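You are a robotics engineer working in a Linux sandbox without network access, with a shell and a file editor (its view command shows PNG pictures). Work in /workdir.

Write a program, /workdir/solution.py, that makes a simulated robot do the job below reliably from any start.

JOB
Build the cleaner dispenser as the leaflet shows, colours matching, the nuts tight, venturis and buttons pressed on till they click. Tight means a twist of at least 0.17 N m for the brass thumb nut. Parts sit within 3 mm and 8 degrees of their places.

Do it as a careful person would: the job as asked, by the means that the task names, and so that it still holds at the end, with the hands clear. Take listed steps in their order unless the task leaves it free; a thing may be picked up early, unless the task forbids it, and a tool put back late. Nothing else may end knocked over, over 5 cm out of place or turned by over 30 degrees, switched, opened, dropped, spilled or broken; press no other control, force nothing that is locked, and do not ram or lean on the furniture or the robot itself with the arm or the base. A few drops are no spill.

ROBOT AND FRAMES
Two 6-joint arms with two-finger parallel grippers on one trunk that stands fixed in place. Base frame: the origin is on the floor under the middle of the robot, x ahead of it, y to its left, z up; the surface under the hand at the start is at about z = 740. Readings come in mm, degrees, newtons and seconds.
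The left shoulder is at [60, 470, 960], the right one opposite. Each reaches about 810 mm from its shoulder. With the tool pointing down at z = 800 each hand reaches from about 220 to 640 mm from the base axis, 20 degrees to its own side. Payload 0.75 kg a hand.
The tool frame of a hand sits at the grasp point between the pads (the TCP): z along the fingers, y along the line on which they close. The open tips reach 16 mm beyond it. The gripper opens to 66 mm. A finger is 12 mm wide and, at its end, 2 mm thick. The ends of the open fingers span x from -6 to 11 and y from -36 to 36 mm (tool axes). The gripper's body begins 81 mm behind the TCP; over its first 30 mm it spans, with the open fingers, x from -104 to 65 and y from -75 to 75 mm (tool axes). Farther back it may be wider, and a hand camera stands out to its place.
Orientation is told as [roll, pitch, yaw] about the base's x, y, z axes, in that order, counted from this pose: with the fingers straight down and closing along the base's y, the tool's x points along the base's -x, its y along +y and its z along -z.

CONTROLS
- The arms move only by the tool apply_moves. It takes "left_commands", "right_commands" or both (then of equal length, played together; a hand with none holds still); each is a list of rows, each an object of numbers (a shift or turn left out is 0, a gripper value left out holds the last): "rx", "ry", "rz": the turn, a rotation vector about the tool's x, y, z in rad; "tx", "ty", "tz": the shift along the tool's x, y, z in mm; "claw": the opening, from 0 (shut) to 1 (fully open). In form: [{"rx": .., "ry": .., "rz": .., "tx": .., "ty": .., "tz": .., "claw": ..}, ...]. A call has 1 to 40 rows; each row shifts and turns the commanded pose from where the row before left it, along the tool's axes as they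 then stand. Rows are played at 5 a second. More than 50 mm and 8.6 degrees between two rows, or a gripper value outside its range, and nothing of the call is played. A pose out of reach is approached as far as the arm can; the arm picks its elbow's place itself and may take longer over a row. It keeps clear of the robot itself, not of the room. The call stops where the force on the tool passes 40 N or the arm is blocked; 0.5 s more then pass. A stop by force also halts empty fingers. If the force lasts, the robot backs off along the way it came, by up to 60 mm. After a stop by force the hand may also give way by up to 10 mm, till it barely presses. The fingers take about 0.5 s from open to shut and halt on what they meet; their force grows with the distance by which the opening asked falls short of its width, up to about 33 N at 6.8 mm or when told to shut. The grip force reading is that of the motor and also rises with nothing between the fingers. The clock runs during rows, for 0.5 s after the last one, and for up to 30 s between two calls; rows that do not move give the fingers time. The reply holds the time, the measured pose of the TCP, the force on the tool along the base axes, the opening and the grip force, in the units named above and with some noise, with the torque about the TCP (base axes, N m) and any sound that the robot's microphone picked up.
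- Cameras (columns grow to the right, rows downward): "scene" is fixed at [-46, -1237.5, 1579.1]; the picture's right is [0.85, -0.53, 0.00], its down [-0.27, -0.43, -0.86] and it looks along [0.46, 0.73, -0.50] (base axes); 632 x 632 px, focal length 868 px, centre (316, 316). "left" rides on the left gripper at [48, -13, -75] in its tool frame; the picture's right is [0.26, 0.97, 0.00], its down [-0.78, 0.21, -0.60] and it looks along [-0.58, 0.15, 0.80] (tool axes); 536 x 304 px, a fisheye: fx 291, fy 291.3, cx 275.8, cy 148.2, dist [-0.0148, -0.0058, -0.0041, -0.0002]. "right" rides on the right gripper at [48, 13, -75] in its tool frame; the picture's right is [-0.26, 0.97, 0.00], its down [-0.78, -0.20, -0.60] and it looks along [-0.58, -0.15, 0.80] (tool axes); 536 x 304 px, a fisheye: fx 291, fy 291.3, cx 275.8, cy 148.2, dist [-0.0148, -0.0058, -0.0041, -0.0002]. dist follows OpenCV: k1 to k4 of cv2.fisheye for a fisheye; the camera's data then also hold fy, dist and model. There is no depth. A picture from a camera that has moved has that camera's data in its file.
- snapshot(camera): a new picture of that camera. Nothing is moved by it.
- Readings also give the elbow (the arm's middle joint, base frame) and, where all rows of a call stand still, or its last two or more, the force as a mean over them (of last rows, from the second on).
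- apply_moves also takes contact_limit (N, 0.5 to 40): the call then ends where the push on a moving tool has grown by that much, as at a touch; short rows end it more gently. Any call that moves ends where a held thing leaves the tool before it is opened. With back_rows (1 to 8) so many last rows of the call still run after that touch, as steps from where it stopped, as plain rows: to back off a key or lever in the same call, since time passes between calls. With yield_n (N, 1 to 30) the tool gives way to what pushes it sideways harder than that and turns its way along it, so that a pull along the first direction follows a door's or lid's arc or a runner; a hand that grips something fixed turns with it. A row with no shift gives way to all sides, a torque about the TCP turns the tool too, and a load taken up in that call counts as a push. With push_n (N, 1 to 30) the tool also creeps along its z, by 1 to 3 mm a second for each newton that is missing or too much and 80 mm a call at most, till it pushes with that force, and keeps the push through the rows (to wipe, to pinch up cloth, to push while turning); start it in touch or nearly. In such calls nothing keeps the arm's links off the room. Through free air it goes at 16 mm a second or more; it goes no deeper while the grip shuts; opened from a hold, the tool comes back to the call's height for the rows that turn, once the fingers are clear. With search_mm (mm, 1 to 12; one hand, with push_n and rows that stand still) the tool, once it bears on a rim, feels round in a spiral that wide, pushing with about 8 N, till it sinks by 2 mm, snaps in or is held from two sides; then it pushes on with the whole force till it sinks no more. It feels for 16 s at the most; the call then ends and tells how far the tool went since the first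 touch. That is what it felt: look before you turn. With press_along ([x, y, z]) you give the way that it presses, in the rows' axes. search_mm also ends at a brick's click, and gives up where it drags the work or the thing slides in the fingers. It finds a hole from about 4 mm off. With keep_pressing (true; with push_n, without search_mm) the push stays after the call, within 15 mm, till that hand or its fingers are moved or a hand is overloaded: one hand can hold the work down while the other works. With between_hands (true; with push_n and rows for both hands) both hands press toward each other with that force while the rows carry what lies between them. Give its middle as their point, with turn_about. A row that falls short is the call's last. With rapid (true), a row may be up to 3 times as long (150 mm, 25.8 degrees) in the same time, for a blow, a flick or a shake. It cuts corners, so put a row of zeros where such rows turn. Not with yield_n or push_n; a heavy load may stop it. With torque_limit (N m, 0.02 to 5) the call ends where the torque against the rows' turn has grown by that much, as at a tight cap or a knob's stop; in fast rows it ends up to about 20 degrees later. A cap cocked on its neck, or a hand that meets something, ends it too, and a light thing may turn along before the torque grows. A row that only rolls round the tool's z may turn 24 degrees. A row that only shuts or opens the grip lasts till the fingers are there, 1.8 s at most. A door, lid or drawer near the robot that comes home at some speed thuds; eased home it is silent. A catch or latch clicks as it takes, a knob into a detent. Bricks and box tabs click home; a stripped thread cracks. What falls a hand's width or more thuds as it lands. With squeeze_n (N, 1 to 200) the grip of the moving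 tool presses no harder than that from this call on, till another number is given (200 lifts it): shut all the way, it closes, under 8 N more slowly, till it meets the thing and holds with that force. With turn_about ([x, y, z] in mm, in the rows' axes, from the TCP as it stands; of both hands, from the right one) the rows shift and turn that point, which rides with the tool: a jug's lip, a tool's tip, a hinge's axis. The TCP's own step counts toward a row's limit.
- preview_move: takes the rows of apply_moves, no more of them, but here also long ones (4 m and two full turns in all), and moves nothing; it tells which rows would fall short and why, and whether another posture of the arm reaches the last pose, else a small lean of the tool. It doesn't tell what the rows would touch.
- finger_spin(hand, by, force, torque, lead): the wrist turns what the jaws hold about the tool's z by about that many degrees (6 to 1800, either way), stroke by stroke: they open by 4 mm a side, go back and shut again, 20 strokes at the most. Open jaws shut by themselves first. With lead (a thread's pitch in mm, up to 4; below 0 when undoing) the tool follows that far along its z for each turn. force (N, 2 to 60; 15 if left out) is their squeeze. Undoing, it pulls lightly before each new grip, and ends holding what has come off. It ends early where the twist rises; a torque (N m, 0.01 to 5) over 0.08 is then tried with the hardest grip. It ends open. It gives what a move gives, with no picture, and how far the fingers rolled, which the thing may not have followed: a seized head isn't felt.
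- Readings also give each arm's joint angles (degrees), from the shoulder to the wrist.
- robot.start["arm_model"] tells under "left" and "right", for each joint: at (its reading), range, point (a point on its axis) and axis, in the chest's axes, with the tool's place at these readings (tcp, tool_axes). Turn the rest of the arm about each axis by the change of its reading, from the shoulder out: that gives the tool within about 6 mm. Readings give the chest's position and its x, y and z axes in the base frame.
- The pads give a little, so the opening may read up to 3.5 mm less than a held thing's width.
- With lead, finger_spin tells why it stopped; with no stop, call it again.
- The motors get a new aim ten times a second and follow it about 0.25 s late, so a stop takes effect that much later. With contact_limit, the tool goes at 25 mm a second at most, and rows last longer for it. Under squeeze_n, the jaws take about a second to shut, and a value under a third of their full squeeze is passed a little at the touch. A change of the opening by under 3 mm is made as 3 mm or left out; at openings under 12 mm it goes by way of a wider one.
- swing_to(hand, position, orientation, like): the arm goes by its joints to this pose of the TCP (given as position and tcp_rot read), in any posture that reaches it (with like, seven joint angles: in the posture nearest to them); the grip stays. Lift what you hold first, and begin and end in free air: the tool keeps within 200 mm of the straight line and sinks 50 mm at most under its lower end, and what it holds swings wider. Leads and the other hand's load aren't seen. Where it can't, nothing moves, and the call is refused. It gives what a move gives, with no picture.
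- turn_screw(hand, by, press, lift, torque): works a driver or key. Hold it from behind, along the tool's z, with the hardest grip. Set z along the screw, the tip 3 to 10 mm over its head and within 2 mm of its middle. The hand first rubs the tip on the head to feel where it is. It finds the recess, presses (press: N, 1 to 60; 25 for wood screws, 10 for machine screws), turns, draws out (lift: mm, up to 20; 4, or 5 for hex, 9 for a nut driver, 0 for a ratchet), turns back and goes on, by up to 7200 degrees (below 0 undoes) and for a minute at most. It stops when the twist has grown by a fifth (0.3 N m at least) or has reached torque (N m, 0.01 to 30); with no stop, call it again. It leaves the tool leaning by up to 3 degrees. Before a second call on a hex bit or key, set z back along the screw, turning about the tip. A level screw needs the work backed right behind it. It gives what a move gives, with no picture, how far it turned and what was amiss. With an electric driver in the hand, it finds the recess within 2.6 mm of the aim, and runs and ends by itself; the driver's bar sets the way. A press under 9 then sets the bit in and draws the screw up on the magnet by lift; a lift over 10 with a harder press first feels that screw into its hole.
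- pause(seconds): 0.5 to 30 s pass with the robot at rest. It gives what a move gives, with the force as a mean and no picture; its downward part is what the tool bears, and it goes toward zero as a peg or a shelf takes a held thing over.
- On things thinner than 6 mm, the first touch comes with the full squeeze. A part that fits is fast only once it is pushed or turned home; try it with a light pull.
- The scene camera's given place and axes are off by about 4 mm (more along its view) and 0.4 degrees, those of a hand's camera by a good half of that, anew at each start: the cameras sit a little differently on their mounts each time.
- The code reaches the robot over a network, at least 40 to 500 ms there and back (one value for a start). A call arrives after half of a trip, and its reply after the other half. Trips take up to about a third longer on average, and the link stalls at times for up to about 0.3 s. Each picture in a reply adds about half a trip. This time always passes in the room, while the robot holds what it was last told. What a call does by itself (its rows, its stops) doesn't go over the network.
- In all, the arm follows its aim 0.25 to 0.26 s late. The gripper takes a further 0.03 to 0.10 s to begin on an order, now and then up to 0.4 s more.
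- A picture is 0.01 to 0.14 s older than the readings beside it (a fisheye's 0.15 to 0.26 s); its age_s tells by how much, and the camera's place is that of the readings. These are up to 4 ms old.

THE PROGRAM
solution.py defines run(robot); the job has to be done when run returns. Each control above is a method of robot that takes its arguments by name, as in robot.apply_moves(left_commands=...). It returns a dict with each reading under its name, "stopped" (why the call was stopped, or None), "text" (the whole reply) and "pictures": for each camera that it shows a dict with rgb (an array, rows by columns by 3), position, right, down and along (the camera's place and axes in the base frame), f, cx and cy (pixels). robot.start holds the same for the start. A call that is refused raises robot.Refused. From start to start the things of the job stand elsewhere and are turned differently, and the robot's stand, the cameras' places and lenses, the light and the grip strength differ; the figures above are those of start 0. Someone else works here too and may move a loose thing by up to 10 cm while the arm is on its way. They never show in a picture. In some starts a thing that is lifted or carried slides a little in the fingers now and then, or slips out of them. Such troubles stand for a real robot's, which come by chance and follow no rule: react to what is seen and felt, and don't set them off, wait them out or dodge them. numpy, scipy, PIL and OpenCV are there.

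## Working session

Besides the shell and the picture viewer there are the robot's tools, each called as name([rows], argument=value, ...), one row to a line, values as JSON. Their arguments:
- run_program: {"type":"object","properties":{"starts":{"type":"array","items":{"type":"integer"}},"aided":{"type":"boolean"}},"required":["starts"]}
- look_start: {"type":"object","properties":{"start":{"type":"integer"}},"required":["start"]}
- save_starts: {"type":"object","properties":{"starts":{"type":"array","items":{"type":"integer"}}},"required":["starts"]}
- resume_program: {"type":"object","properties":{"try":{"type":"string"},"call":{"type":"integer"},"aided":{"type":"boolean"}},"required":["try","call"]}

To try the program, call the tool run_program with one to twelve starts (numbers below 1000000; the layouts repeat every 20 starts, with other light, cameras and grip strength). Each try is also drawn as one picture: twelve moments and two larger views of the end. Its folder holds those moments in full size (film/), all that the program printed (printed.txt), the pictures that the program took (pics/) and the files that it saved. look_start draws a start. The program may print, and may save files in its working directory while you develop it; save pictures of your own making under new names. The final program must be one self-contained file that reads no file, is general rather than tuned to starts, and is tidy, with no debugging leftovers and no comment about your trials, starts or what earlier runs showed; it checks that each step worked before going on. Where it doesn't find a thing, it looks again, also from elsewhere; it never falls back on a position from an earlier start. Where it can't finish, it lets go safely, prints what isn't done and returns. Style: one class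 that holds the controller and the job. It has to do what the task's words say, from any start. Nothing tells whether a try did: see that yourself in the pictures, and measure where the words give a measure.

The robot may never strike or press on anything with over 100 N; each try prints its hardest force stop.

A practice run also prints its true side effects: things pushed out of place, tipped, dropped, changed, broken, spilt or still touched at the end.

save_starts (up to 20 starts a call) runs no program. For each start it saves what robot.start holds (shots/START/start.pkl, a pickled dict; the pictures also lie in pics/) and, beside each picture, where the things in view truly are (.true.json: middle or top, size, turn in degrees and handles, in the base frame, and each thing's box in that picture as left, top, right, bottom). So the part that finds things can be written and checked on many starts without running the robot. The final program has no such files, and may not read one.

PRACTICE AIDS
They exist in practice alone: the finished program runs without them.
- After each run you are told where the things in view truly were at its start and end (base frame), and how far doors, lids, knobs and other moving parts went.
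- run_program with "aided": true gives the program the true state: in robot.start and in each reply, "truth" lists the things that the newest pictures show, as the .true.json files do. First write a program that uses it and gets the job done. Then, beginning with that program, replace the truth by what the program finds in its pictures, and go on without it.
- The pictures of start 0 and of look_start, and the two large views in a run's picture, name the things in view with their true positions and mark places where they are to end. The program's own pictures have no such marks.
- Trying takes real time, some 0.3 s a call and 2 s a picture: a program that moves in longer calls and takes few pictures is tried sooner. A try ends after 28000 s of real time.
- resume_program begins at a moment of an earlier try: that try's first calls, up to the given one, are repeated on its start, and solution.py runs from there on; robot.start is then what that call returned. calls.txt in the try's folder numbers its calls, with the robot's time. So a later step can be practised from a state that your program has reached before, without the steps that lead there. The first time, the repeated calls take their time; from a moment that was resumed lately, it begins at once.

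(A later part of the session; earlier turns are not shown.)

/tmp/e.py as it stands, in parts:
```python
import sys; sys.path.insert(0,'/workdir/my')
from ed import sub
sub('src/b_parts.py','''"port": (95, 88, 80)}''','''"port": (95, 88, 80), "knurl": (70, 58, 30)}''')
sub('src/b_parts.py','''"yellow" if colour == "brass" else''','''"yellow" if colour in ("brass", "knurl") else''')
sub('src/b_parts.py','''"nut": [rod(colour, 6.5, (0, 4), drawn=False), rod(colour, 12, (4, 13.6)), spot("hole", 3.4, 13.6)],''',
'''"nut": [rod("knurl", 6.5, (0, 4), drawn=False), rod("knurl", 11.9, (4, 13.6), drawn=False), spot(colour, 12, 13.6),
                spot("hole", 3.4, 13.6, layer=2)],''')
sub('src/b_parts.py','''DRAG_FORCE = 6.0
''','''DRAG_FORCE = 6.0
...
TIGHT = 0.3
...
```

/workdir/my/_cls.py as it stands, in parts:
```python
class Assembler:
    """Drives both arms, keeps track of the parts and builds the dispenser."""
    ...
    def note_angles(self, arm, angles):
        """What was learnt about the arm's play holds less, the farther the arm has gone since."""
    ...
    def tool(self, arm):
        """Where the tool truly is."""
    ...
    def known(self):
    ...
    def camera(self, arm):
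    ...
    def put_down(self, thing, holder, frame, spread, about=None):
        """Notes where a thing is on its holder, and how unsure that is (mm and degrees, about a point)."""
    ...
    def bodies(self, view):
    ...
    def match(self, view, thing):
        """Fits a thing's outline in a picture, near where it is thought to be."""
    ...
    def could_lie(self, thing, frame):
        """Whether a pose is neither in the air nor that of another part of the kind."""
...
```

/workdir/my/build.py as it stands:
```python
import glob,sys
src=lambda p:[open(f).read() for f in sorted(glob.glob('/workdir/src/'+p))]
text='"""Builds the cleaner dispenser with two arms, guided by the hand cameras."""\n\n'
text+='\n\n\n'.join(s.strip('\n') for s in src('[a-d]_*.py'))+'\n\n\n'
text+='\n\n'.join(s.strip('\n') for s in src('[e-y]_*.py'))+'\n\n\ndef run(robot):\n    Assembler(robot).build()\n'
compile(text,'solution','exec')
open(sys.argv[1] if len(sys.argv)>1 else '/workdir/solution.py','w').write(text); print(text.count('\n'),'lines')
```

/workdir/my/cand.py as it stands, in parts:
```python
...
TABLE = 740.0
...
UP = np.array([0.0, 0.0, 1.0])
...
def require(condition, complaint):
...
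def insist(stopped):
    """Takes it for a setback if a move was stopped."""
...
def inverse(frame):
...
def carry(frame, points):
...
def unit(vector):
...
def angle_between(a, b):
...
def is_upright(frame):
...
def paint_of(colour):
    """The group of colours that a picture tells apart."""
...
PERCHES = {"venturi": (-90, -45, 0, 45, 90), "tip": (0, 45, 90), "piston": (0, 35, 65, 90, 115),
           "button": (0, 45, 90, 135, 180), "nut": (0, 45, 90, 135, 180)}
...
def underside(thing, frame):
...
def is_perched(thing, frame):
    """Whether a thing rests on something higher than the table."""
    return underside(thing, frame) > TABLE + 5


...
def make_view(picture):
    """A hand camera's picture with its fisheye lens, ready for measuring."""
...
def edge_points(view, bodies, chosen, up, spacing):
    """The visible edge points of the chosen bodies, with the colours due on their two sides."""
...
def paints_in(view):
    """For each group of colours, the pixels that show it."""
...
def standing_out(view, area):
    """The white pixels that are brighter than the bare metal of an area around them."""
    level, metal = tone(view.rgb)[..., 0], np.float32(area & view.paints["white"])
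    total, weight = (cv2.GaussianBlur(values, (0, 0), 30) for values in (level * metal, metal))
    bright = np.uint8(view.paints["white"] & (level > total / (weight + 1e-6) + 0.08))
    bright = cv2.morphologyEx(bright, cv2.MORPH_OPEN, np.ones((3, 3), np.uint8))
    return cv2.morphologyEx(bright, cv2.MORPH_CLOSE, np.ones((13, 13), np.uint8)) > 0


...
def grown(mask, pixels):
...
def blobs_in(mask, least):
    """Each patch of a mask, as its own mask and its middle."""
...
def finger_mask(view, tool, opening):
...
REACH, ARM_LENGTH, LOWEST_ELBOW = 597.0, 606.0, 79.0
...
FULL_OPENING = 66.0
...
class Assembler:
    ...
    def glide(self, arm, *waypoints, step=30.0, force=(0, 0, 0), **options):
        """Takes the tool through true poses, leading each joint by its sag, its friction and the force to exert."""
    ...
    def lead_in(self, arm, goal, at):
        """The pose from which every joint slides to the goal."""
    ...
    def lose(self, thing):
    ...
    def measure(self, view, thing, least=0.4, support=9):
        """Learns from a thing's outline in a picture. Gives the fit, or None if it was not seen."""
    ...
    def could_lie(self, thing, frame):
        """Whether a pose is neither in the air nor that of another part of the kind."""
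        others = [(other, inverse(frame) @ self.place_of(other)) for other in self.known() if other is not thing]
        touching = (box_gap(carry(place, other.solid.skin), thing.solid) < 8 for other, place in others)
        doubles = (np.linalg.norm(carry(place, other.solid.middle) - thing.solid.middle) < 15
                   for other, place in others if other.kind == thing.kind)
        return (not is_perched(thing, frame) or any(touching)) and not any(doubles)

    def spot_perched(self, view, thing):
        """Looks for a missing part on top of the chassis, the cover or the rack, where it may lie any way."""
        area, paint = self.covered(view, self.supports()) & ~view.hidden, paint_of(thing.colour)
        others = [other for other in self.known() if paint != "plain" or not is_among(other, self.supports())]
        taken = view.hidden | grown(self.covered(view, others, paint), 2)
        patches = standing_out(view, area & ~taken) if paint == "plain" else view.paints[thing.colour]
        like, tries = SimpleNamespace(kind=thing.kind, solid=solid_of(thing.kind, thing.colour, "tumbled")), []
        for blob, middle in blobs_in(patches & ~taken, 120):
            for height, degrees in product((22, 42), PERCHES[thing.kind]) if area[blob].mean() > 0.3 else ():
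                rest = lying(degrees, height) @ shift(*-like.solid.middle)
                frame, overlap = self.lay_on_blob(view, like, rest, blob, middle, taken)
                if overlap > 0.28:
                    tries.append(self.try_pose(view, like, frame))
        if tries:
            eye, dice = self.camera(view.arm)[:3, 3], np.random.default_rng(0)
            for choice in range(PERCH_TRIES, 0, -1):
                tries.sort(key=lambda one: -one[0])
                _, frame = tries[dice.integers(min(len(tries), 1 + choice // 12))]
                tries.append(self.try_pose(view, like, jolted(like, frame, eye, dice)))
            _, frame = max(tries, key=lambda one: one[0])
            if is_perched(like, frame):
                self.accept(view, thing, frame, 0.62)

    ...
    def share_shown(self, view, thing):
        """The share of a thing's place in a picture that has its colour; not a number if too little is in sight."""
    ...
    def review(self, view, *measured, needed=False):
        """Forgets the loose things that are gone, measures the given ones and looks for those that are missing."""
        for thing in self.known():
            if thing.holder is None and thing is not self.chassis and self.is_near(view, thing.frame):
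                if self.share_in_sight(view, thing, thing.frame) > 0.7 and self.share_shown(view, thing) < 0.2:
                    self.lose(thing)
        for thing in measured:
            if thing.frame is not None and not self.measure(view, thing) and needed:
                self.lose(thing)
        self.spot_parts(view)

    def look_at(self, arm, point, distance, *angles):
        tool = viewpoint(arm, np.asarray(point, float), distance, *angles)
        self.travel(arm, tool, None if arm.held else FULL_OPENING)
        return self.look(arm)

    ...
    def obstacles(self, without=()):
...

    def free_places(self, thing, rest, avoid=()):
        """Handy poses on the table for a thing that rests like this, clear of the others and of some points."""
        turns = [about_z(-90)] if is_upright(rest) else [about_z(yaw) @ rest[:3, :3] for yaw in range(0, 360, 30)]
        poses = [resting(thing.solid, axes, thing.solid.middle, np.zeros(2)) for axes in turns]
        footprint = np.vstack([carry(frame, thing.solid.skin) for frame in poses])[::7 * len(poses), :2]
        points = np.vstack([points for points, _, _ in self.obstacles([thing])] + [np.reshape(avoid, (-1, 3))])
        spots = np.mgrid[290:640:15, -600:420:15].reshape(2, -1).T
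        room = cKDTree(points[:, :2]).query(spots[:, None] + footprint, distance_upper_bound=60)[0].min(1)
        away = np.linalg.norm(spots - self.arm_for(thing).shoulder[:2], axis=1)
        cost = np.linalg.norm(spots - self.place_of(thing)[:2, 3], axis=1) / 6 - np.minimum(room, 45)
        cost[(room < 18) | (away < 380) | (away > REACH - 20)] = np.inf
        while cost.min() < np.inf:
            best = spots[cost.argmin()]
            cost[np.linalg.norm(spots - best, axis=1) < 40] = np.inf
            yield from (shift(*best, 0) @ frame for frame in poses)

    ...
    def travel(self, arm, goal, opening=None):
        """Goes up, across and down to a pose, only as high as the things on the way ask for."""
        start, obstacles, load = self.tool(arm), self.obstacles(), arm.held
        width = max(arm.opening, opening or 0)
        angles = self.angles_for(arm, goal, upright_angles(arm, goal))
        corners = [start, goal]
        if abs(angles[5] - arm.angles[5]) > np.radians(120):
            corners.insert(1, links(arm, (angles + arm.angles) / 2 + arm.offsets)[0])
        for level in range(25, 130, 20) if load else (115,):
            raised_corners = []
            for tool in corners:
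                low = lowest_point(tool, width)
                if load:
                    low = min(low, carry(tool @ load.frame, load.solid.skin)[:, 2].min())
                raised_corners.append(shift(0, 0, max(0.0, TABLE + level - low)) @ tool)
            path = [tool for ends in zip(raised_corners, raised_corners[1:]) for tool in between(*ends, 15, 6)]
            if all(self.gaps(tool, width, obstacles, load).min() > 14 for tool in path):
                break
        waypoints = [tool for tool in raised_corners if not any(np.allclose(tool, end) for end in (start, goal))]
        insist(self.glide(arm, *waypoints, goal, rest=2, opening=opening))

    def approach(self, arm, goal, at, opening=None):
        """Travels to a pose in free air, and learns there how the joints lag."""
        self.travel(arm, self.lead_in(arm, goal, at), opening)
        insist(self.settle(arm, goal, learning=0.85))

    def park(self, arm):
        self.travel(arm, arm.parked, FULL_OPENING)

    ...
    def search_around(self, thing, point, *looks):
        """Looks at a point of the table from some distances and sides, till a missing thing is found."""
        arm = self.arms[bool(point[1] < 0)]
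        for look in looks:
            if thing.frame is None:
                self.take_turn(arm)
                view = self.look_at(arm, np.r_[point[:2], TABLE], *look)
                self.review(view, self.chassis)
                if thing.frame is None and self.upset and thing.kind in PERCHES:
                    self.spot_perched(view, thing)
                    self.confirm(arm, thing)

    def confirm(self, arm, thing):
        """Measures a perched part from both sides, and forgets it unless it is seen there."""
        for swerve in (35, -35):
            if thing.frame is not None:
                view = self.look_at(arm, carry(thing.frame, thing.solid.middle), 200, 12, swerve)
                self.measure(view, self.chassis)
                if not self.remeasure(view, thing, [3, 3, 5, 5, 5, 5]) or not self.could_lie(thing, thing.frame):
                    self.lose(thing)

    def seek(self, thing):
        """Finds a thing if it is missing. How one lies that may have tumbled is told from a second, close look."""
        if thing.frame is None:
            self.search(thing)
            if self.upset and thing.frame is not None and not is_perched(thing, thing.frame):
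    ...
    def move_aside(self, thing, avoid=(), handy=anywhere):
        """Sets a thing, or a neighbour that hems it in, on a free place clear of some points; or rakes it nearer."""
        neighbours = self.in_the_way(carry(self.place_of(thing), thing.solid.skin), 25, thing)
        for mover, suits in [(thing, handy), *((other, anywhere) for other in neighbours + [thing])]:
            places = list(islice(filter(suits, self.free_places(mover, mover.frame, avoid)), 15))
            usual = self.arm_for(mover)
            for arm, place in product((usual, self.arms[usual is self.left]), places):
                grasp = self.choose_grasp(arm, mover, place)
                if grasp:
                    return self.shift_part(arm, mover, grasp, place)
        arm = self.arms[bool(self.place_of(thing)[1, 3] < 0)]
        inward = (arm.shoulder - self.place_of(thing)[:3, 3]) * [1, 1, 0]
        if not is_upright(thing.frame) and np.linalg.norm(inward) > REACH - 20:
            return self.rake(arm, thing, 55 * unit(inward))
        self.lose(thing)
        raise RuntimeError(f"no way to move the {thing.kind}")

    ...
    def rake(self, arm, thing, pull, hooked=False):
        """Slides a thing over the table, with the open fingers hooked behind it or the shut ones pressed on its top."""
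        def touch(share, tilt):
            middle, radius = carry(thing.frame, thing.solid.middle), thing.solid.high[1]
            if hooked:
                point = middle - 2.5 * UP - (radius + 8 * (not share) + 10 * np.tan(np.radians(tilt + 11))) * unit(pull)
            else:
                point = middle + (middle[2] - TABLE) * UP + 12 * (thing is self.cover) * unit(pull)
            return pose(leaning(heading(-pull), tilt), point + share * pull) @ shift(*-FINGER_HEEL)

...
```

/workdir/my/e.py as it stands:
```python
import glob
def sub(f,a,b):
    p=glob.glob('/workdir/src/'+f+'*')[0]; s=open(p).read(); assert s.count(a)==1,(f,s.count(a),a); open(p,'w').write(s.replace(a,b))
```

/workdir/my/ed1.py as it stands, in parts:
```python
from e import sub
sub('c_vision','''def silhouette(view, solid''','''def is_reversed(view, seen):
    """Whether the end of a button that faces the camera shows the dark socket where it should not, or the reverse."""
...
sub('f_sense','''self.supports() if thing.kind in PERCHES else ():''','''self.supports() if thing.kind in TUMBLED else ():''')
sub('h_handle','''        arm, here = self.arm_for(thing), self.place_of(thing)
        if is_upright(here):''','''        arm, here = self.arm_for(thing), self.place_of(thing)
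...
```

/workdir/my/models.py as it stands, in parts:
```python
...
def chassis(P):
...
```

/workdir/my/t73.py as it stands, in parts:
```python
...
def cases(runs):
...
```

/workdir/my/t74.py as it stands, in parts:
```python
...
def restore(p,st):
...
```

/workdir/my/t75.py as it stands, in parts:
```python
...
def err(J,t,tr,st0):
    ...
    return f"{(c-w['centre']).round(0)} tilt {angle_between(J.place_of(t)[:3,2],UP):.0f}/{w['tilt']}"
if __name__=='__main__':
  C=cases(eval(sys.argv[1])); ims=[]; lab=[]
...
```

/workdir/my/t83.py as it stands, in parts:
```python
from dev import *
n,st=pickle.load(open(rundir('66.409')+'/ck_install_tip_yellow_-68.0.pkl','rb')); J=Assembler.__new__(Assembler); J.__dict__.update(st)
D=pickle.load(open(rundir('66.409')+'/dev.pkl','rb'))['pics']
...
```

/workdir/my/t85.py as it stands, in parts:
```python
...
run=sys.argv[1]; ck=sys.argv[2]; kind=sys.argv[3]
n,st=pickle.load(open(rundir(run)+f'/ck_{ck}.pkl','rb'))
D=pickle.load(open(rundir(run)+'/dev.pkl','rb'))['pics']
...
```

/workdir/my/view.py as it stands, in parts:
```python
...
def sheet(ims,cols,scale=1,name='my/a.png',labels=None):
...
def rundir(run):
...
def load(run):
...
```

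```bash
cd /workdir/my; cat > dv2.py <<'EOF'
# dv2.py cols scale RUN.START:idx ...
import sys,pickle,cv2,numpy as np
from view import sheet,rundir
C={}; ims=[]
for a in sys.argv[3:]:
    r,i=a.split(':')
    if r not in C: C[r]=pickle.load(open(rundir(r)+'/dev.pkl','rb'))['pics']
    ims.append(cv2.imdecode(C[r][int(i)]['png'],1))
sheet(ims,int(sys.argv[1]),float(sys.argv[2]),labels=sys.argv[3:])
EOF
python3 dv2.py 3 0.9 72.402:41 72.402:89 72.409:69 72.403:53 72.403:54 72.406:75 72.406:76 72.406:79 72.406:80
```

```text
(no output)
```

View /workdir/my/a.png

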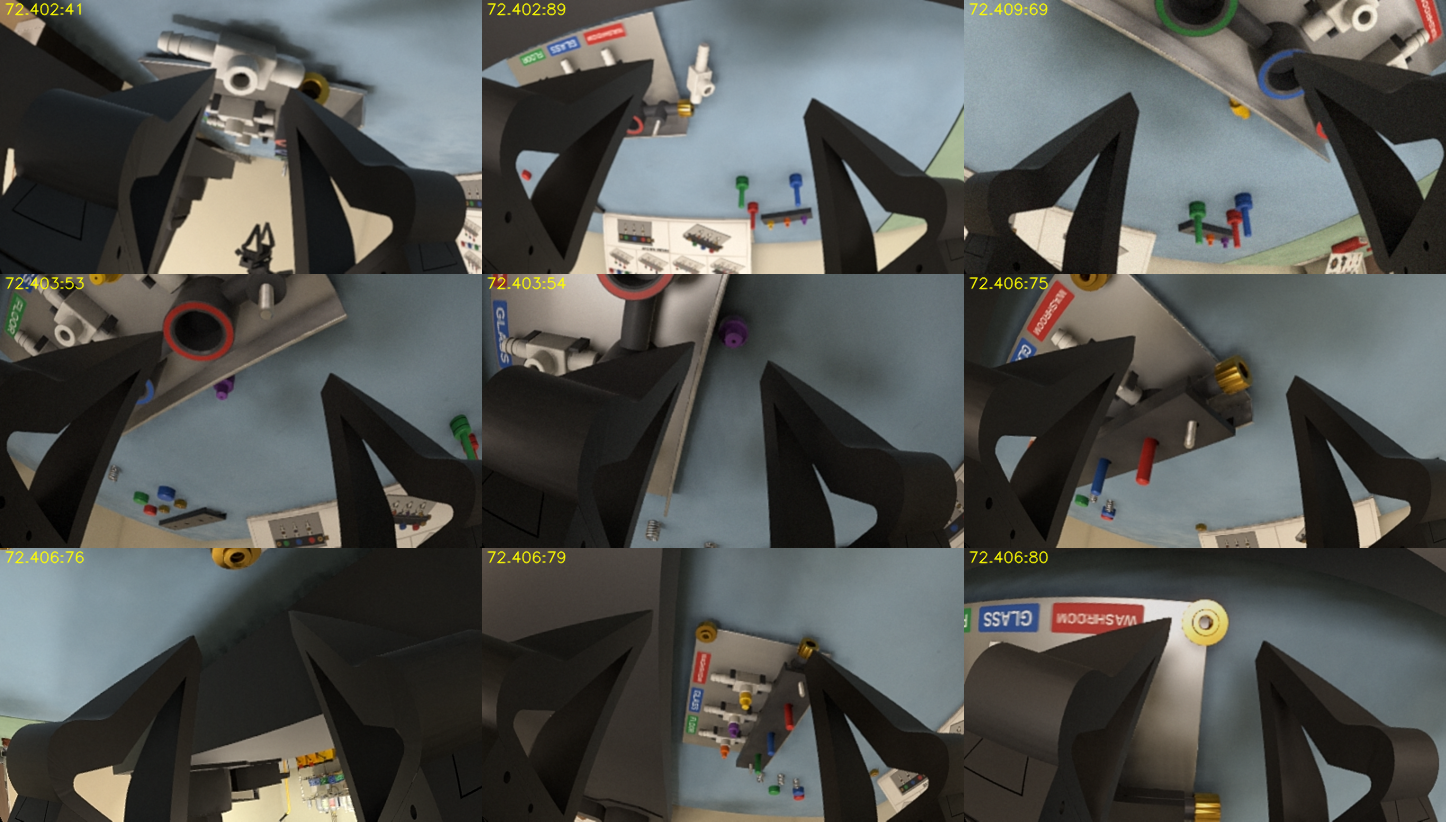

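```bash
cd /workdir/my; sed -n '/^def raised/,$p' ../src/d_arm.py | sed -n '/^def viewpoint/,/^def [a-u]/p' | head -24; grep -n -A3 "def is_upright\|def on_table" ../src/*.py | cut -d- -f3- | cut -c1-130; cat > t86.py <<'EOF'
from dev import *
def scene(run,ck,i,D=None):
    n,st=pickle.load(open(rundir(run)+f'/ck_{ck}.pkl','rb'))
    D=D or pickle.load(open(rundir(run)+'/dev.pkl','rb'))['pics']
    J=Assembler.__new__(Assembler); J.__dict__.update(st); J.upset=True
    p=D[i]; p['rgb']=cv2.imdecode(p['png'],1); arm=J.left if p['cam']=='left' else J.right
    J.chassis.frame=[F for k,c,F in p['things'] if k=='chassis'][0]
    J.note_angles(arm,p['angles']); arm.mount=p['mount']; arm.opening=p['opening']
    arm.play=np.eye(4); arm.play=inverse(J.tool(arm))@p['C']@inverse(p['mount'])
    v=make_view(p); v.arm=arm; v.hidden=finger_mask(v,inverse(arm.mount),arm.opening); v.balance=p['balance']; v.paints=paints_in(v)
    return J,v,p
if __name__=='__main__':
    J,v,p=scene('72.403','install_tip_yellow_-68.0',54)
    t=[t for t in J.things if t.colour=='purple'][0]; F=[F for k,c,F in p['things'] if c=='purple'][0]
    J.put_down(t,None,F,[2,2,1,.1,.1,.1]); k=[o is t for o in J.known()].index(True)
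    e=edge_points(v,J.bodies(v),[k],J.camera(v.arm)[2,:3],4.0); print(len(e.point),e.pixel.mean(0))
    r=J.match(v,t); print(r and (r.quality,r.support,r.surprise,r.moved))
    print([(b.sum(),m) for b,m in blobs_in(v.paints['purple'],20)], v.balance)
    m=blobs_in(v.paints['purple'],20)[0][1].round().astype(int); print(p['rgb'][m[1],m[0]-24:m[0]+25:6].tolist())
EOF
python3 t86.py
```

```text
def viewpoint(arm, point, distance, tilt=0.0, swerve=0.0, spin=0.0, sight=26.0):
    """A tool pose within reach from which the camera sees a point between the open fingers."""
    line = np.array([-np.sin(np.radians(sight)), 0, np.cos(np.radians(sight))])
    for farther, lean in product((0, 40, 80, 120), np.arange(tilt, 50, 2.5)):
        axes = leaning(bearing(arm, point) + swerve, lean) @ about_z(spin)
        tool = pose(axes, point - axes @ ((distance + farther) * line + arm.mount[:3, 3] * [1, 0, 1]))
        if within_reach(arm, tool):
            break
    return drawn_in(arm, tool)


def upright_angles(arm, tool):
../src/a_geom.py:111:def is_upright(frame):
    return frame[2, 2] > 0.9



../src/a_geom.py:120:def on_table(points):
    return ((points[..., :2] > TABLE_LOW) & (points[..., :2] < TABLE_HIGH)).all(-1)


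58 [275.69  59.26]
(0.3464259860749983, 19.746281206274904, 1.4013239036616005, np.float64(2.3525084885565684))
[(np.int64(770), array([280.36,  66.44]))] [-0.25  0.08  0.  ]
[[27, 22, 19], [11, 8, 9], [18, 7, 18], [51, 29, 55], [64, 40, 65], [45, 24, 50], [43, 19, 46], [46, 48, 48], [50, 54, 53]]
```

```bash
cd /workdir/my; rm -rf src_c14a; cp -r ../src src_c14a; cat > ed2.py <<'EOF'
from e import sub
sub('b_parts','''    """Whether a thing rests on something higher than the table."""
    return underside(thing, frame) > TABLE + 5
''','''    """Whether a thing rests or leans on something higher than the table."""
    return underside(thing, frame) > TABLE + 5 or 15 < angle_between(frame[:3, 2], UP) % 90 < 75
''')
sub('c_vision','''    """The white pixels that are brighter than the bare metal of an area around them."""''','''    """The white pixels that lie outside an area of bare metal, or are brighter than the metal around them."""''')
sub('c_vision','''(level > total / (weight + 1e-6) + 0.08))''','''((level > total / (weight + 1e-6) + 0.08) | ~grown(area, 3)))''')
sub('f_sense','''        """Whether a pose is neither in the air nor that of another part of the kind."""''','''        """Whether a pose is neither in the air, nor in the table, nor that of another part of the kind."""''')
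sub('f_sense','''        return (not is_perched(thing, frame) or any(touching)) and not any(doubles)
''','''        borne = not is_perched(thing, frame) or any(touching)
        return borne and underside(thing, frame) > TABLE - 6 and not any(doubles)
''')
sub('f_sense','''        """Looks for a missing part on top of the chassis, the cover or the rack, where it may lie any way."""''','''        """Looks for a missing part on or against the chassis, the cover or the rack, where it may lie any way."""''')
sub('f_sense','''if area[blob].mean() > 0.3 else ():''','''if (area & grown(blob, 8)).any() else ():''')
sub('f_sense','''            if thing.frame is not None and not self.measure(view, thing) and needed:
                self.lose(thing)
''','''            if thing.frame is not None and not self.measure(view, thing) and needed:
                by_colour = paint_of(thing.colour) != "plain" and self.share_shown(view, thing) > 0.6
                if not (by_colour and self.measure(view, thing, 0.28)):
                    self.lose(thing)
''')
sub('f_sense','''        self.travel(arm, tool, None if arm.held else FULL_OPENING)
''','''        stopped = self.travel(arm, tool, None if arm.held else FULL_OPENING)
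        require(stopped in (None, "out of reach"), stopped)
''')
sub('h_handle','''        insist(self.glide(arm, *waypoints, goal, rest=2, opening=opening))''','''        return self.glide(arm, *waypoints, goal, rest=2, opening=opening)''')
sub('h_handle','''        self.travel(arm, self.lead_in(arm, goal, at), opening)''','''        insist(self.travel(arm, self.lead_in(arm, goal, at), opening))''')
sub('h_handle','''        self.travel(arm, arm.parked, FULL_OPENING)''','''        insist(self.travel(arm, arm.parked, FULL_OPENING))''')
sub('h_handle','''                self.review(view, self.chassis)
                if thing.frame is None and self.upset and thing.kind in PERCHES:
                    self.spot_perched(view, thing)
                    self.confirm(arm, thing)
''','''                self.measure(view, self.chassis)
                if self.upset and thing.kind in PERCHES:
                    self.spot_perched(view, thing)
                if thing.frame is None:
                    self.review(view)
                else:
                    self.confirm(arm, thing)
''')
sub('h_handle','''clear of some points; or rakes it nearer."""''','''clear of some points; or rakes it out."""''')
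sub('h_handle','''        if not is_upright(thing.frame) and np.linalg.norm(inward) > REACH - 20:
            return self.rake(arm, thing, 55 * unit(inward))
''','''        if thing.holder is None and (is_perched(thing, thing.frame) or not is_upright(thing.frame)):
            far = np.linalg.norm(inward) > REACH - 20
            return self.rake(arm, thing, 55 * unit(inward) if far else 30 * self.way_out(thing))
''')
sub('g_plan','''    def free_places(self, thing, rest, avoid=()):''','''    def way_out(self, thing):
        """The level direction that leads a loose thing away from what is nearest to it."""
        points = np.vstack([points for points, _, _ in self.obstacles([thing])])
        offsets = carry(thing.frame, thing.solid.middle) - points[points[:, 2] > underside(thing, thing.frame) + 4]
        return unit(np.linalg.norm(offsets, axis=1) ** -4 @ offsets * [1, 1, 0])

    def free_places(self, thing, rest, avoid=()):''')
sub('i_job','''                point = middle + (middle[2] - TABLE) * UP + 12 * (thing is self.cover) * unit(pull)
''','''                height = middle[2] - underside(thing, thing.frame)
                point = middle + height * UP + 12 * (thing is self.cover) * unit(pull)
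''')
EOF
python3 ed2.py; cd ..; python3 my/build.py my/cand.py && python3 my/lint.py my/cand.py | tail -2; cd my; cat > t87.py <<'EOF'
from t86 import *
run,ck,kind,col=sys.argv[1:5]
D=pickle.load(open(rundir(run)+'/dev.pkl','rb'))['pics']
for i in map(int,sys.argv[5:]):
    J,v,p=scene(run,ck,i,D); t=[t for t in J.things if t.kind==kind and t.colour==col and not t.fitted]; t=min(t,key=lambda t:t.frame is not None and t.frame[0,3]); t.frame=None
    J.measure(v,J.chassis); t0=time.time(); J.spot_perched(v,t)
    print(i,t.frame is not None and (ps(t.frame),r1(carry(t.frame,t.solid.middle))),round(time.time()-t0),[(w['centre'],w.get('tilt')) for w in p['truth'] if kind in w['name'] and w['tilt']])
EOF
(python3 t75.py "[64]" > o2.txt 2>&1 &); python3 t87.py 72.402 install_venturi_white_0.0 venturi white 42 43 44 83 84 85 88 89;  python3 t87.py 72.409 install_venturi_white_68.0 tip yellow 68 69; sleep 170; cut -c1-150 o2.txt | awk '{print $1,$2,$3,$4,"...",$(NF-5),$(NF-4),$(NF-3),$(NF-1),$NF}'
```

```text
2254 lines
undefined []
lines 2255 >120 0 >130 0 max 120
42 ([296.6, 146.9, 743.8, -109.5, 37.8], [293.1, 158.7, 756.6]) 8 [([294.0, 160.0, 759.0], 37)]
43 ([296.4, 148.8, 744.0, -110.4, 36.8], [292.9, 160.4, 757.0]) 5 [([294.0, 160.0, 759.0], 37)]
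44 ([294.6, 148.2, 745.3, -109.2, 36.8], [291.1, 159.7, 758.3]) 6 [([294.0, 160.0, 759.0], 37)]
83 False 5 [([294.0, 160.0, 759.0], 37)]
84 False 10 [([294.0, 160.0, 759.0], 37)]
85 ([293.5, 150.1, 747.3, -108.7, 35.9], [290.2, 161.4, 760.5]) 10 [([294.0, 160.0, 759.0], 37)]
88 ([295.8, 147.5, 745.0, -109.3, 38.3], [292.3, 159.4, 757.7]) 8 [([294.0, 160.0, 759.0], 37)]
89 ([296.6, 148.8, 744.1, -110.0, 37.0], [293.1, 160.4, 757.0]) 4 [([294.0, 160.0, 759.0], 37)]
68 ([396.7, 10.2, 736.7, -25.8, 37.7], [387.2, 10.2, 748.9]) 2 [([387.0, 7.0, 748.0], 90)]
69 False 3 [([387.0, 7.0, 748.0], 90)]
0 venturi found [-1. ... [-1. -0. 0.] 89/90 8s
1 venturi found [ ... 1. -1. 1.] 0/0 9s
2 piston none | ... tilt 108/37 q0.79 LOST 10s
3 button found [-7. ... [-0. 2. 1.] 106/62 7s
4 venturi found [-1. ... [-1. 0. 0.] 88/90 9s
5 venturi found [-1. ... [-1. -0. 1.] 9/10 10s
6 piston none | ... none | none none 1s
7 button found [ ... [1. 0. 1.] 126/124 7s
8 venturi found [ ... 0. -0. 1.] 54/55 11s
9 venturi found [-0. ... 0. -0. 0.] 66/67 10s
10 piston found [ ... 0. -1. 1.] 90/90 5s
11 button found [ ... 2. 0. -0.] 79/104 8s
12 venturi found [ ... 0. -1. 0.] 92/90 9s
13 piston found [-0. ... [-0. -1. 0.] 90/90 7s
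14 button none | ... 2. -3.] tilt q0.71 15s
15 venturi found [ ... [-0. -1. 1.] 58/59 9s
16 venturi found [ ... 1. -1. -0.] 66/67 13s
17 piston found [ ... 1. -3. -3.] 49/52 8s
18 button none | ... 7. -22.] tilt q0.73 15s
19 venturi found [-0. ... [-1. -0. 0.] 92/90 11s
20 venturi found [-1. ... [-1. 1. 1.] 51/50 11s
21 piston found [ ... [0. 1. 0.] 90/90 5s
22 button found [ ... 2. 2. -2.] 58/121 7s
```

```bash
cd /workdir/my; grep "^2 \|^14 " o2.txt; cat > t88.py <<'EOF'
from t75 import *
C=cases([64]); name,k,views=C[2]
for p,st,tr in views[:2]:
    J,v=restore(p,st); t=J.things[k]; T=[]; tp=J.try_pose
    def f(view,th,F):
        s,G=tp(view,th,F); T.append((s,G,F)); return s,G
    J.try_pose=f; J.spot_perched(v,t); print(len(T))
    for n in list(range(len(T)-90))+[max(range(len(T)),key=lambda n:T[n][0])]:
        s,G,F=T[n]; t.frame=G; print('  ',n,round(s,1),err(J,t,tr,st),round(underside(t,G)),J.could_lie(t,G))
EOF
python3 t88.py
```

```text
2 piston none | found [ 26.  -4. -22.] tilt 108/37 q0.79 | LOST 10s
14 button none | none | found [ 5.  2. -3.] tilt 87/90 q0.71 15s
100
   0 0.0 [ 32. -37. -16.] tilt 0/37 733 False
   1 0.0 [ 36. -29. -17.] tilt 38/37 730 False
   2 0.0 [  6. -18. -20.] tilt 59/37 733 False
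   3 1.6 [ -3. -12. -14.] tilt 79/37 746 True
   4 3.1 [ 19. -16. -16.] tilt 116/37 745 True
   5 1.2 [ 6. -8.  6.] tilt 4/37 754 True
   6 1.5 [12. -7.  1.] tilt 23/37 747 True
   7 2.2 [-10.   6.  -4.] tilt 83/37 759 True
   8 1.7 [14. 12. -1.] tilt 89/37 764 True
   9 2.6 [1. 1. 3.] tilt 113/37 765 True
   70 11.1 [-1.  1.  2.] tilt 38/37 750 True
100
   0 0.0 [ 28. -16. -16.] tilt 0/37 733 False
   1 0.2 [ 28.   9. -13.] tilt 38/37 734 True
   2 3.1 [17.  2. -9.] tilt 46/37 740 True
   3 3.2 [ 19.   2. -10.] tilt 85/37 753 True
   4 7.1 [ 22.  -3. -19.] tilt 108/37 745 True
   5 1.5 [ 3. -6.  2.] tilt 15/37 749 True
   6 0.7 [ 16. -12.   6.] tilt 40/37 753 True
   7 3.6 [5. 7. 5.] tilt 50/37 754 True
   8 3.4 [6. 8. 4.] tilt 84/37 767 True
   9 4.2 [1. 4. 4.] tilt 114/37 765 True
   69 8.1 [ 24.  -3. -20.] tilt 108/37 744 True
```

```bash
cd /workdir; cp my/clumsy2.py solution.py
```

```text
(no output)
```

run_program(starts=[402,409,406,403], aided=true)

```text
start 402: the program ran to its end; ended at 2949 s after 1196 calls; force stops 0; side effects: none; picture: runs/073_start402/film.png
truly, at the start (base frame, mm): dispenser chassis middle [536.0, -5.0, 771.0], turned -82.0 degrees; red piston middle [642.0, 192.0, 770.0], turned 104.0 degrees; yellow metering tip middle [713.0, 230.0, 758.0], turned 102.0 degrees; return spring middle [527.0, -314.0, 751.0], turned 80.0 degrees; blue piston middle [537.0, 278.0, 770.0], turned 98.0 degrees; purple metering tip middle [696.0, 308.0, 758.0], turned 102.0 degrees; return spring middle [539.0, -191.0, 751.0], turned 102.0 degrees; green piston middle [536.0, 180.0, 770.0], turned 72.0 degrees; orange metering tip middle [705.0, 269.0, 758.0], turned 102.0 degrees; return spring middle [381.0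, -267.0, 751.0], turned 109.0 degrees; valve cover middle [666.0, -344.0, 747.0], turned -93.0 degrees; venturi middle [421.0, 204.0, 756.0], turned -74.0 degrees; red push button middle [526.0, -405.0, 749.0], turned 90.0 degrees; venturi middle [373.0, 147.0, 756.0], turned -101.0 degrees; blue push button middle [600.0, -231.0, 749.0], turned 84.0 degrees; venturi middle [401.0, 294.0, 756.0], turned -111.0 degrees
truly, at the end (base frame, mm): dispenser chassis middle [293.0, -2.0, 771.0], turned -92.0 degrees; red piston middle [642.0, 192.0, 770.0], turned 104.0 degrees; yellow metering tip middle [713.0, 230.0, 758.0], turned 102.0 degrees; return spring middle [527.0, -314.0, 751.0], turned 80.0 degrees; blue piston middle [537.0, 278.0, 770.0], turned 98.0 degrees; purple metering tip middle [696.0, 308.0, 758.0], turned 102.0 degrees; return spring middle [539.0, -191.0, 751.0], turned 102.0 degrees; green piston middle [536.0, 180.0, 770.0], turned 72.0 degrees; orange metering tip middle [705.0, 269.0, 758.0], turned 102.0 degrees; return spring middle [381.0, -267.0, 751.0], turned 109.0 degrees; valve cover middle [666.0, -344.0, 747.0], turned -93.0 degrees; venturi middle [304.0, 16.0, 764.0], turned -19.0 degrees; red push button middle [526.0, -405.0, 749.0], turned 90.0 degrees; venturi middle [276.0, -9.0, 764.0], turned -92.0 degrees; blue push button middle [600.0, -231.0, 749.0], turned 84.0 degrees; venturi middle [278.0, 59.0, 764.0], turned -92.0 degrees
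10 setbacks; Stopped: no way to take the venturi. Not done: white venturi, yellow tip, purple tip, oran

start 409: the program ran to its end; ended at 2808 s after 1693 calls; force stops 0; side effects: none; picture: runs/073_start409/film.png
truly, at the start (base frame, mm): dispenser chassis middle [568.0, -96.0, 771.0], turned -73.0 degrees; red piston middle [564.0, 173.0, 770.0], turned 95.0 degrees; yellow metering tip middle [646.0, 155.0, 758.0], turned 85.0 degrees; return spring middle [327.0, -268.0, 751.0], turned 123.0 degrees; blue piston middle [515.0, 143.0, 770.0], turned 70.0 degrees; purple metering tip middle [653.0, 234.0, 758.0], turned 85.0 degrees; return spring middle [412.0, -360.0, 751.0], turned 55.0 degrees; green piston middle [570.0, 106.0, 770.0], turned 94.0 degrees; orange metering tip middle [650.0, 194.0, 758.0], turned 85.0 degrees; return spring middle [459.0, -480.0, 751.0], turned 102.0 degrees; valve cover middle [704.0, -457.0, 747.0], turned -92.0 degrees; venturi middle [382.0, 6.0, 756.0], turned -112.0 degrees; red push button middle [596.0, -447.0, 749.0], turned 85.0 degrees; venturi middle [378.0, 72.0, 756.0], turned -88.0 degrees; blue push button middle [502.0, -293.0, 749.0], turned 69.0 degrees; venturi middle [480.0, 201.0, 756.0], turned -110.0 degrees
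truly, at the end (base frame, mm): dispenser chassis middle [299.0, -17.0, 771.0], turned -91.0 degrees; red piston middle [345.0, 43.0, 790.0], turned 65.0 degrees; yellow metering tip middle [289.0, 43.0, 785.0], turned -45.0 degrees; return spring middle [344.0, -26.0, 797.0], turned 153.0 degrees; blue piston middle [344.0, -25.0, 790.0], turned 43.0 degrees; purple metering tip middle [289.0, -25.0, 785.0], turned -169.0 degrees; return spring middle [344.0, -93.0, 797.0], turned 135.0 degrees; green piston middle [343.0, -94.0, 790.0], turned 20.0 degrees; orange metering tip middle [288.0, -93.0, 785.0], turned -11.0 degrees; return spring middle [345.0, 42.0, 797.0], turned 162.0 degrees; valve cover middle [344.0, -26.0, 778.0], turned -91.0 degrees; venturi middle [282.0, 43.0, 764.0], turned -91.0 degrees; red push button middle [345.0, 43.0, 817.0], turned 143.0 degrees; venturi middle [282.0, -25.0, 764.0], turned -91.0 degrees; blue push button middle [344.0, -25.0, 817.0], turned 114.0 degrees; venturi middle [281.0, -93.0, 764.0], turned -91.0 degrees
10 setbacks; The dispenser is built.

start 406: the program ran to its end; ended at 2421 s after 1275 calls; force stops 0; side effects: none; picture: runs/073_start406/film.png
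truly, at the start (base frame, mm): dispenser chassis middle [544.0, -44.0, 771.0], turned -85.0 degrees; red piston middle [520.0, 175.0, 770.0], turned 81.0 degrees; yellow metering tip middle [670.0, 199.0, 758.0], turned 85.0 degrees; return spring middle [479.0, -269.0, 751.0], turned 83.0 degrees; blue piston middle [615.0, 355.0, 770.0], turned 112.0 degrees; purple metering tip middle [676.0, 279.0, 758.0], turned 85.0 degrees; return spring middle [430.0, -248.0, 751.0], turned 82.0 degrees; green piston middle [657.0, 138.0, 770.0], turned 88.0 degrees; orange metering tip middle [673.0, 239.0, 758.0], turned 85.0 degrees; return spring middle [379.0, -248.0, 751.0], turned 120.0 degrees; valve cover middle [667.0, -353.0, 747.0], turned -85.0 degrees; venturi middle [405.0, 175.0, 756.0], turned -58.0 degrees; red push button middle [527.0, -363.0, 749.0], turned 93.0 degrees; venturi middle [461.0, 239.0, 756.0], turned -92.0 degrees; blue push button middle [565.0, -251.0, 749.0], turned 96.0 degrees; venturi middle [449.0, 338.0, 756.0], turned -69.0 degrees
truly, at the end (base frame, mm): dispenser chassis middle [281.0, -3.0, 771.0], turned -92.0 degrees; red piston middle [328.0, 56.0, 790.0], turned 49.0 degrees; yellow metering tip middle [273.0, 58.0, 785.0], turned 39.0 degrees; return spring middle [479.0, -269.0, 751.0], turned 83.0 degrees; blue piston middle [326.0, -12.0, 790.0], turned 66.0 degrees; purple metering tip middle [270.0, -10.0, 785.0], turned 54.0 degrees; return spring middle [430.0, -248.0, 751.0], turned 82.0 degrees; green piston middle [323.0, -80.0, 790.0], turned 60.0 degrees; orange metering tip middle [268.0, -78.0, 785.0], turned 25.0 degrees; return spring middle [379.0, -248.0, 751.0], turned 120.0 degrees; valve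 cover middle [327.0, -11.0, 778.0], turned -92.0 degrees; venturi middle [261.0, -78.0, 764.0], turned -91.0 degrees; red push button middle [527.0, -363.0, 749.0], turned 93.0 degrees; venturi middle [266.0, 58.0, 764.0], turned -92.0 degrees; blue push button middle [518.0, -211.0, 749.0], turned 97.0 degrees; venturi middle [263.0, -10.0, 764.0], turned -92.0 degrees
8 setbacks; Stopped: a nut is not to be found. Not done: brass nut, brass nut, wire spring, wire sprin

start 403: the program ran to its end; ended at 2339 s after 1355 calls; force stops 0; side effects: none; picture: runs/073_start403/film.png
truly, at the start (base frame, mm): dispenser chassis middle [559.0, -23.0, 771.0], turned -70.0 degrees; red piston middle [657.0, 205.0, 770.0], turned 93.0 degrees; yellow metering tip middle [664.0, 255.0, 758.0], turned 85.0 degrees; return spring middle [328.0, -165.0, 751.0], turned 70.0 degrees; blue piston middle [581.0, 347.0, 770.0], turned 62.0 degrees; purple metering tip middle [671.0, 335.0, 758.0], turned 85.0 degrees; return spring middle [440.0, -266.0, 751.0], turned 118.0 degrees; green piston middle [597.0, 188.0, 770.0], turned 109.0 degrees; orange metering tip middle [667.0, 295.0, 758.0], turned 85.0 degrees; return spring middle [389.0, -317.0, 751.0], turned 100.0 degrees; valve cover middle [684.0, -375.0, 747.0], turned -78.0 degrees; venturi middle [359.0, 124.0, 756.0], turned -83.0 degrees; red push button middle [593.0, -397.0, 749.0], turned 84.0 degrees; venturi middle [358.0, 209.0, 756.0], turned -114.0 degrees; blue push button middle [537.0, -251.0, 749.0], turned 96.0 degrees; venturi middle [515.0, 208.0, 756.0], turned -97.0 degrees
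truly, at the end (base frame, mm): dispenser chassis middle [301.0, -8.0, 771.0], turned -90.0 degrees; yellow metering tip middle [291.0, 52.0, 785.0], turned 40.0 degrees; blue piston middle [346.0, -16.0, 790.0], turned 18.0 degrees; purple metering tip middle [291.0, -16.0, 785.0], turned 59.0 degrees; return spring middle [346.0, -84.0, 797.0], turned -111.0 degrees; green piston middle [346.0, -84.0, 790.0], turned 79.0 degrees; orange metering tip middle [290.0, -84.0, 785.0], turned -32.0 degrees; valve cover middle [346.0, -16.0, 778.0], turned 90.0 degrees; venturi middle [283.0, -84.0, 764.0], turned -90.0 degrees; red push button middle [347.0, 52.0, 817.0], turned 129.0 degrees; venturi middle [284.0, 52.0, 764.0], turned -90.0 degrees; blue push button middle [346.0, -16.0, 817.0], turned 127.0 degrees; venturi middle [284.0, -16.0, 764.0], turned -90.0 degrees; green push button middle [346.0, -84.0, 817.0], turned 124.0 degrees; brass thumb nut middle [347.0, 94.0, 793.0], turned 111.0 degrees; brass thumb nut middle [345.0, -126.0, 793.0], turned 58.0 degrees
4 setbacks; The dispenser is built.
```

```bash
cd /workdir; cp my/solution_062.py solution.py; for s in 402 409 406 403; do echo "=== $s"; grep -n "DROP\|setback\|Stopped\|rake\|Traceback" runs/073_start$s/log.txt | grep -v "rake cover\|held thing left" | cut -c1-120; done
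```

```text
=== 402
40:setback: the venturi is not where it was
95:[148 273s] DROP venturi white 12/19 [283.0, 58.0, 850.7]
157:[229 396s] DROP venturi white 13/21 [290.6, -52.3, 853.2]
175:[240 436s] rake venturi [307.8, 30.0, 769.3, 61.8, 108.0] [-4.6, 29.7, 0.0]
194:[258 492s] rake venturi [307.6, 32.6, 764.5, -9.3, 84.0] [-6.7, 29.2, 0.0]
213:[275 541s] rake venturi [307.5, 32.7, 764.6, -8.5, 84.1] [-6.8, 29.2, 0.0]
229:[290 580s] rake venturi [307.5, 32.6, 764.5, -9.7, 83.9] [-6.6, 29.3, 0.0]
245:[305 621s] rake venturi [307.5, 32.6, 764.5, -8.9, 84.1] [-6.7, 29.3, 0.0]
264:[322 668s] rake venturi [307.6, 32.5, 764.3, -10.3, 83.7] [-6.5, 29.3, 0.0]
283:[339 716s] rake venturi [307.5, 32.6, 764.4, -9.7, 83.8] [-6.6, 29.3, 0.0]
288:setback: no way to take the venturi
304:[358 766s] rake venturi [307.5, 32.6, 764.4, -9.9, 83.8] [-6.6, 29.3, 0.0]
323:[375 813s] rake venturi [307.6, 32.6, 764.3, -10.2, 83.7] [-6.5, 29.3, 0.0]
342:[392 859s] rake venturi [307.3, 32.8, 764.5, -9.5, 83.9] [-6.7, 29.2, 0.0]
361:[409 906s] rake venturi [307.4, 32.7, 764.4, -9.6, 83.9] [-6.6, 29.3, 0.0]
385:[428 958s] rake venturi [307.3, 32.9, 764.5, -9.2, 84.0] [-6.7, 29.2, 0.0]
404:[445 1007s] rake venturi [307.3, 33.0, 764.5, -9.6, 83.9] [-6.7, 29.2, 0.0]
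423:[462 1055s] rake venturi [307.2, 32.9, 764.5, -9.3, 83.9] [-6.7, 29.2, 0.0]
428:setback: no way to take the venturi
441:[479 1098s] rake venturi [307.2, 32.9, 764.4, -10.1, 83.8] [-6.5, 29.3, 0.0]
460:[496 1145s] rake venturi [307.2, 33.0, 764.6, -9.1, 84.0] [-6.8, 29.2, 0.0]
476:[511 1185s] rake venturi [311.0, 12.7, 766.9, 167.7, 96.9] [-20.7, -21.7, 0.0]
492:[527 1239s] rake venturi [306.9, 33.7, 765.3, 5.2, 88.1] [-7.1, 29.1, 0.0]
511:[545 1294s] rake venturi [307.2, 33.0, 764.4, -9.8, 83.9] [-6.6, 29.3, 0.0]
530:[562 1342s] rake venturi [307.2, 33.0, 764.4, -9.4, 83.8] [-6.7, 29.3, 0.0]
546:[577 1382s] rake venturi [307.2, 32.9, 764.3, -10.7, 83.7] [-5.9, 29.4, 0.0]
551:setback: no way to take the venturi
564:[594 1425s] rake venturi [305.9, 23.2, 775.6, 100.6, 163.0] [-18.8, 23.4, 0.0]
583:[611 1487s] rake venturi [306.5, 33.8, 763.4, -23.3, 79.0] [-7.6, 29.0, 0.0]
599:[626 1526s] rake venturi [306.5, 33.8, 763.4, -24.0, 78.9] [-7.7, 29.0, 0.0]
615:[641 1565s] rake venturi [306.5, 33.8, 763.4, -24.5, 78.7] [-7.6, 29.0, 0.0]
631:[656 1606s] rake venturi [306.5, 33.8, 763.4, -24.3, 78.8] [-7.6, 29.0, 0.0]
650:[673 1654s] rake venturi [306.3, 34.0, 763.6, -23.6, 78.7] [-7.7, 29.0, 0.0]
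666:[688 1693s] rake venturi [306.5, 33.9, 763.4, -24.4, 78.7] [-7.5, 29.0, 0.0]
671:setback: no way to take the venturi
684:[705 1735s] rake venturi [306.4, 33.9, 763.4, -25.0, 78.5] [-7.5, 29.0, 0.0]
700:[720 1774s] rake venturi [306.4, 33.9, 763.4, -24.3, 78.8] [-7.0, 29.2, 0.0]
719:[737 1822s] rake venturi [306.5, 33.9, 763.5, -23.6, 78.7] [-7.6, 29.0, 0.0]
735:[752 1862s] rake venturi [306.4, 33.9, 763.3, -24.7, 78.7] [-7.5, 29.1, 0.0]
751:[767 1902s] rake venturi [306.2, 34.0, 763.5, -24.8, 78.7] [-7.0, 29.2, 0.0]
767:[782 1941s] rake venturi [306.3, 34.0, 763.4, -24.8, 78.5] [-7.5, 29.0, 0.0]
783:[797 1981s] rake venturi [306.3, 34.1, 763.5, -24.2, 78.9] [-7.0, 29.2, 0.0]
788:setback: no way to take the venturi
804:[816 2030s] rake venturi [306.4, 34.0, 763.3, -24.6, 78.5] [-7.4, 29.1, 0.0]
820:[831 2069s] rake venturi [306.2, 34.1, 763.4, -24.3, 78.7] [-7.5, 29.0, 0.0]
854:[930 2290s] rake venturi [306.2, 34.3, 763.4, -22.1, 79.2] [-7.5, 29.0, 0.0]
870:[945 2329s] rake venturi [306.1, 34.3, 763.4, -24.1, 78.8] [-6.9, 29.2, 0.0]
886:[960 2368s] rake venturi [306.1, 34.4, 763.4, -24.0, 79.0] [-7.0, 29.2, 0.0]
902:[975 2407s] rake venturi [306.2, 34.3, 763.3, -25.0, 78.8] [-7.0, 29.2, 0.0]
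918:[990 2446s] rake venturi [306.2, 34.3, 763.3, -24.3, 78.8] [-7.0, 29.2, 0.0]
923:setback: no way to take the venturi
939:[1009 2498s] rake venturi [306.1, 34.4, 763.3, -23.8, 78.9] [-7.5, 29.0, 0.0]
955:[1024 2538s] rake venturi [306.1, 34.4, 763.4, -24.5, 78.9] [-7.0, 29.2, 0.0]
971:[1039 2577s] rake venturi [306.0, 34.3, 763.2, -24.3, 78.8] [-6.8, 29.2, 0.0]
987:[1054 2617s] rake venturi [306.1, 34.4, 763.4, -24.2, 78.9] [-6.9, 29.2, 0.0]
1003:[1069 2656s] rake venturi [306.1, 34.4, 763.3, -24.1, 79.0] [-6.9, 29.2, 0.0]
1019:[1084 2695s] rake venturi [306.0, 34.4, 763.3, -24.1, 78.9] [-6.9, 29.2, 0.0]
1053:[1183 2919s] rake venturi [306.0, 34.5, 763.4, -22.1, 79.4] [-7.5, 29.0, 0.0]
1058:setback: no way to take the venturi
1060:Stopped: no way to take the venturi. Not done: white venturi, yellow tip, purple tip, orange tip, red piston, blue 
=== 409
115:[193 346s] DROP venturi white 16/19 [276.7, 57.6, 811.3]
271:[381 632s] DROP tip yellow 14/22 [332.6, 69.8, 856.9]
361:[477 789s] DROP tip purple 17/25 [321.5, 18.7, 854.6]
397:setback: the place of the tip is out of reach
485:[600 1008s] DROP tip orange 15/25 [370.8, -14.6, 856.3]
607:[756 1245s] DROP piston green 9/16 [397.6, -27.9, 847.0]
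908:[1299 2174s] DROP spring wire 15/19 [344.6, -37.5, 865.5]
948:[1351 2249s] DROP spring wire 9/17 [368.1, -91.2, 870.3]
1050:[1474 2441s] DROP button blue 11/17 [370.9, -67.4, 851.7]
1188:[1611 2676s] DROP button green 11/14 [345.0, -96.1, 860.7]
=== 406
329:[503 798s] DROP nut brass 27/30 [336.0, 99.3, 856.6]
379:setback: a nut is not to be found
432:setback: a nut is not to be found
482:setback: a nut is not to be found
532:setback: a nut is not to be found
582:setback: a nut is not to be found
633:setback: a nut is not to be found
684:setback: a nut is not to be found
686:Stopped: a nut is not to be found. Not done: brass nut, brass nut, wire spring, wire spring, wire spring, red button
=== 403
194:[314 526s] DROP tip purple 18/24 [322.2, 24.8, 829.0]
309:[472 822s] DROP tip orange 25/28 [275.7, -80.7, 840.1]
617:[953 1652s] DROP nut brass 11/16 [343.3, -135.3, 836.8]
691:[1111 1961s] DROP spring wire 15/19 [343.7, 38.5, 867.4]
```

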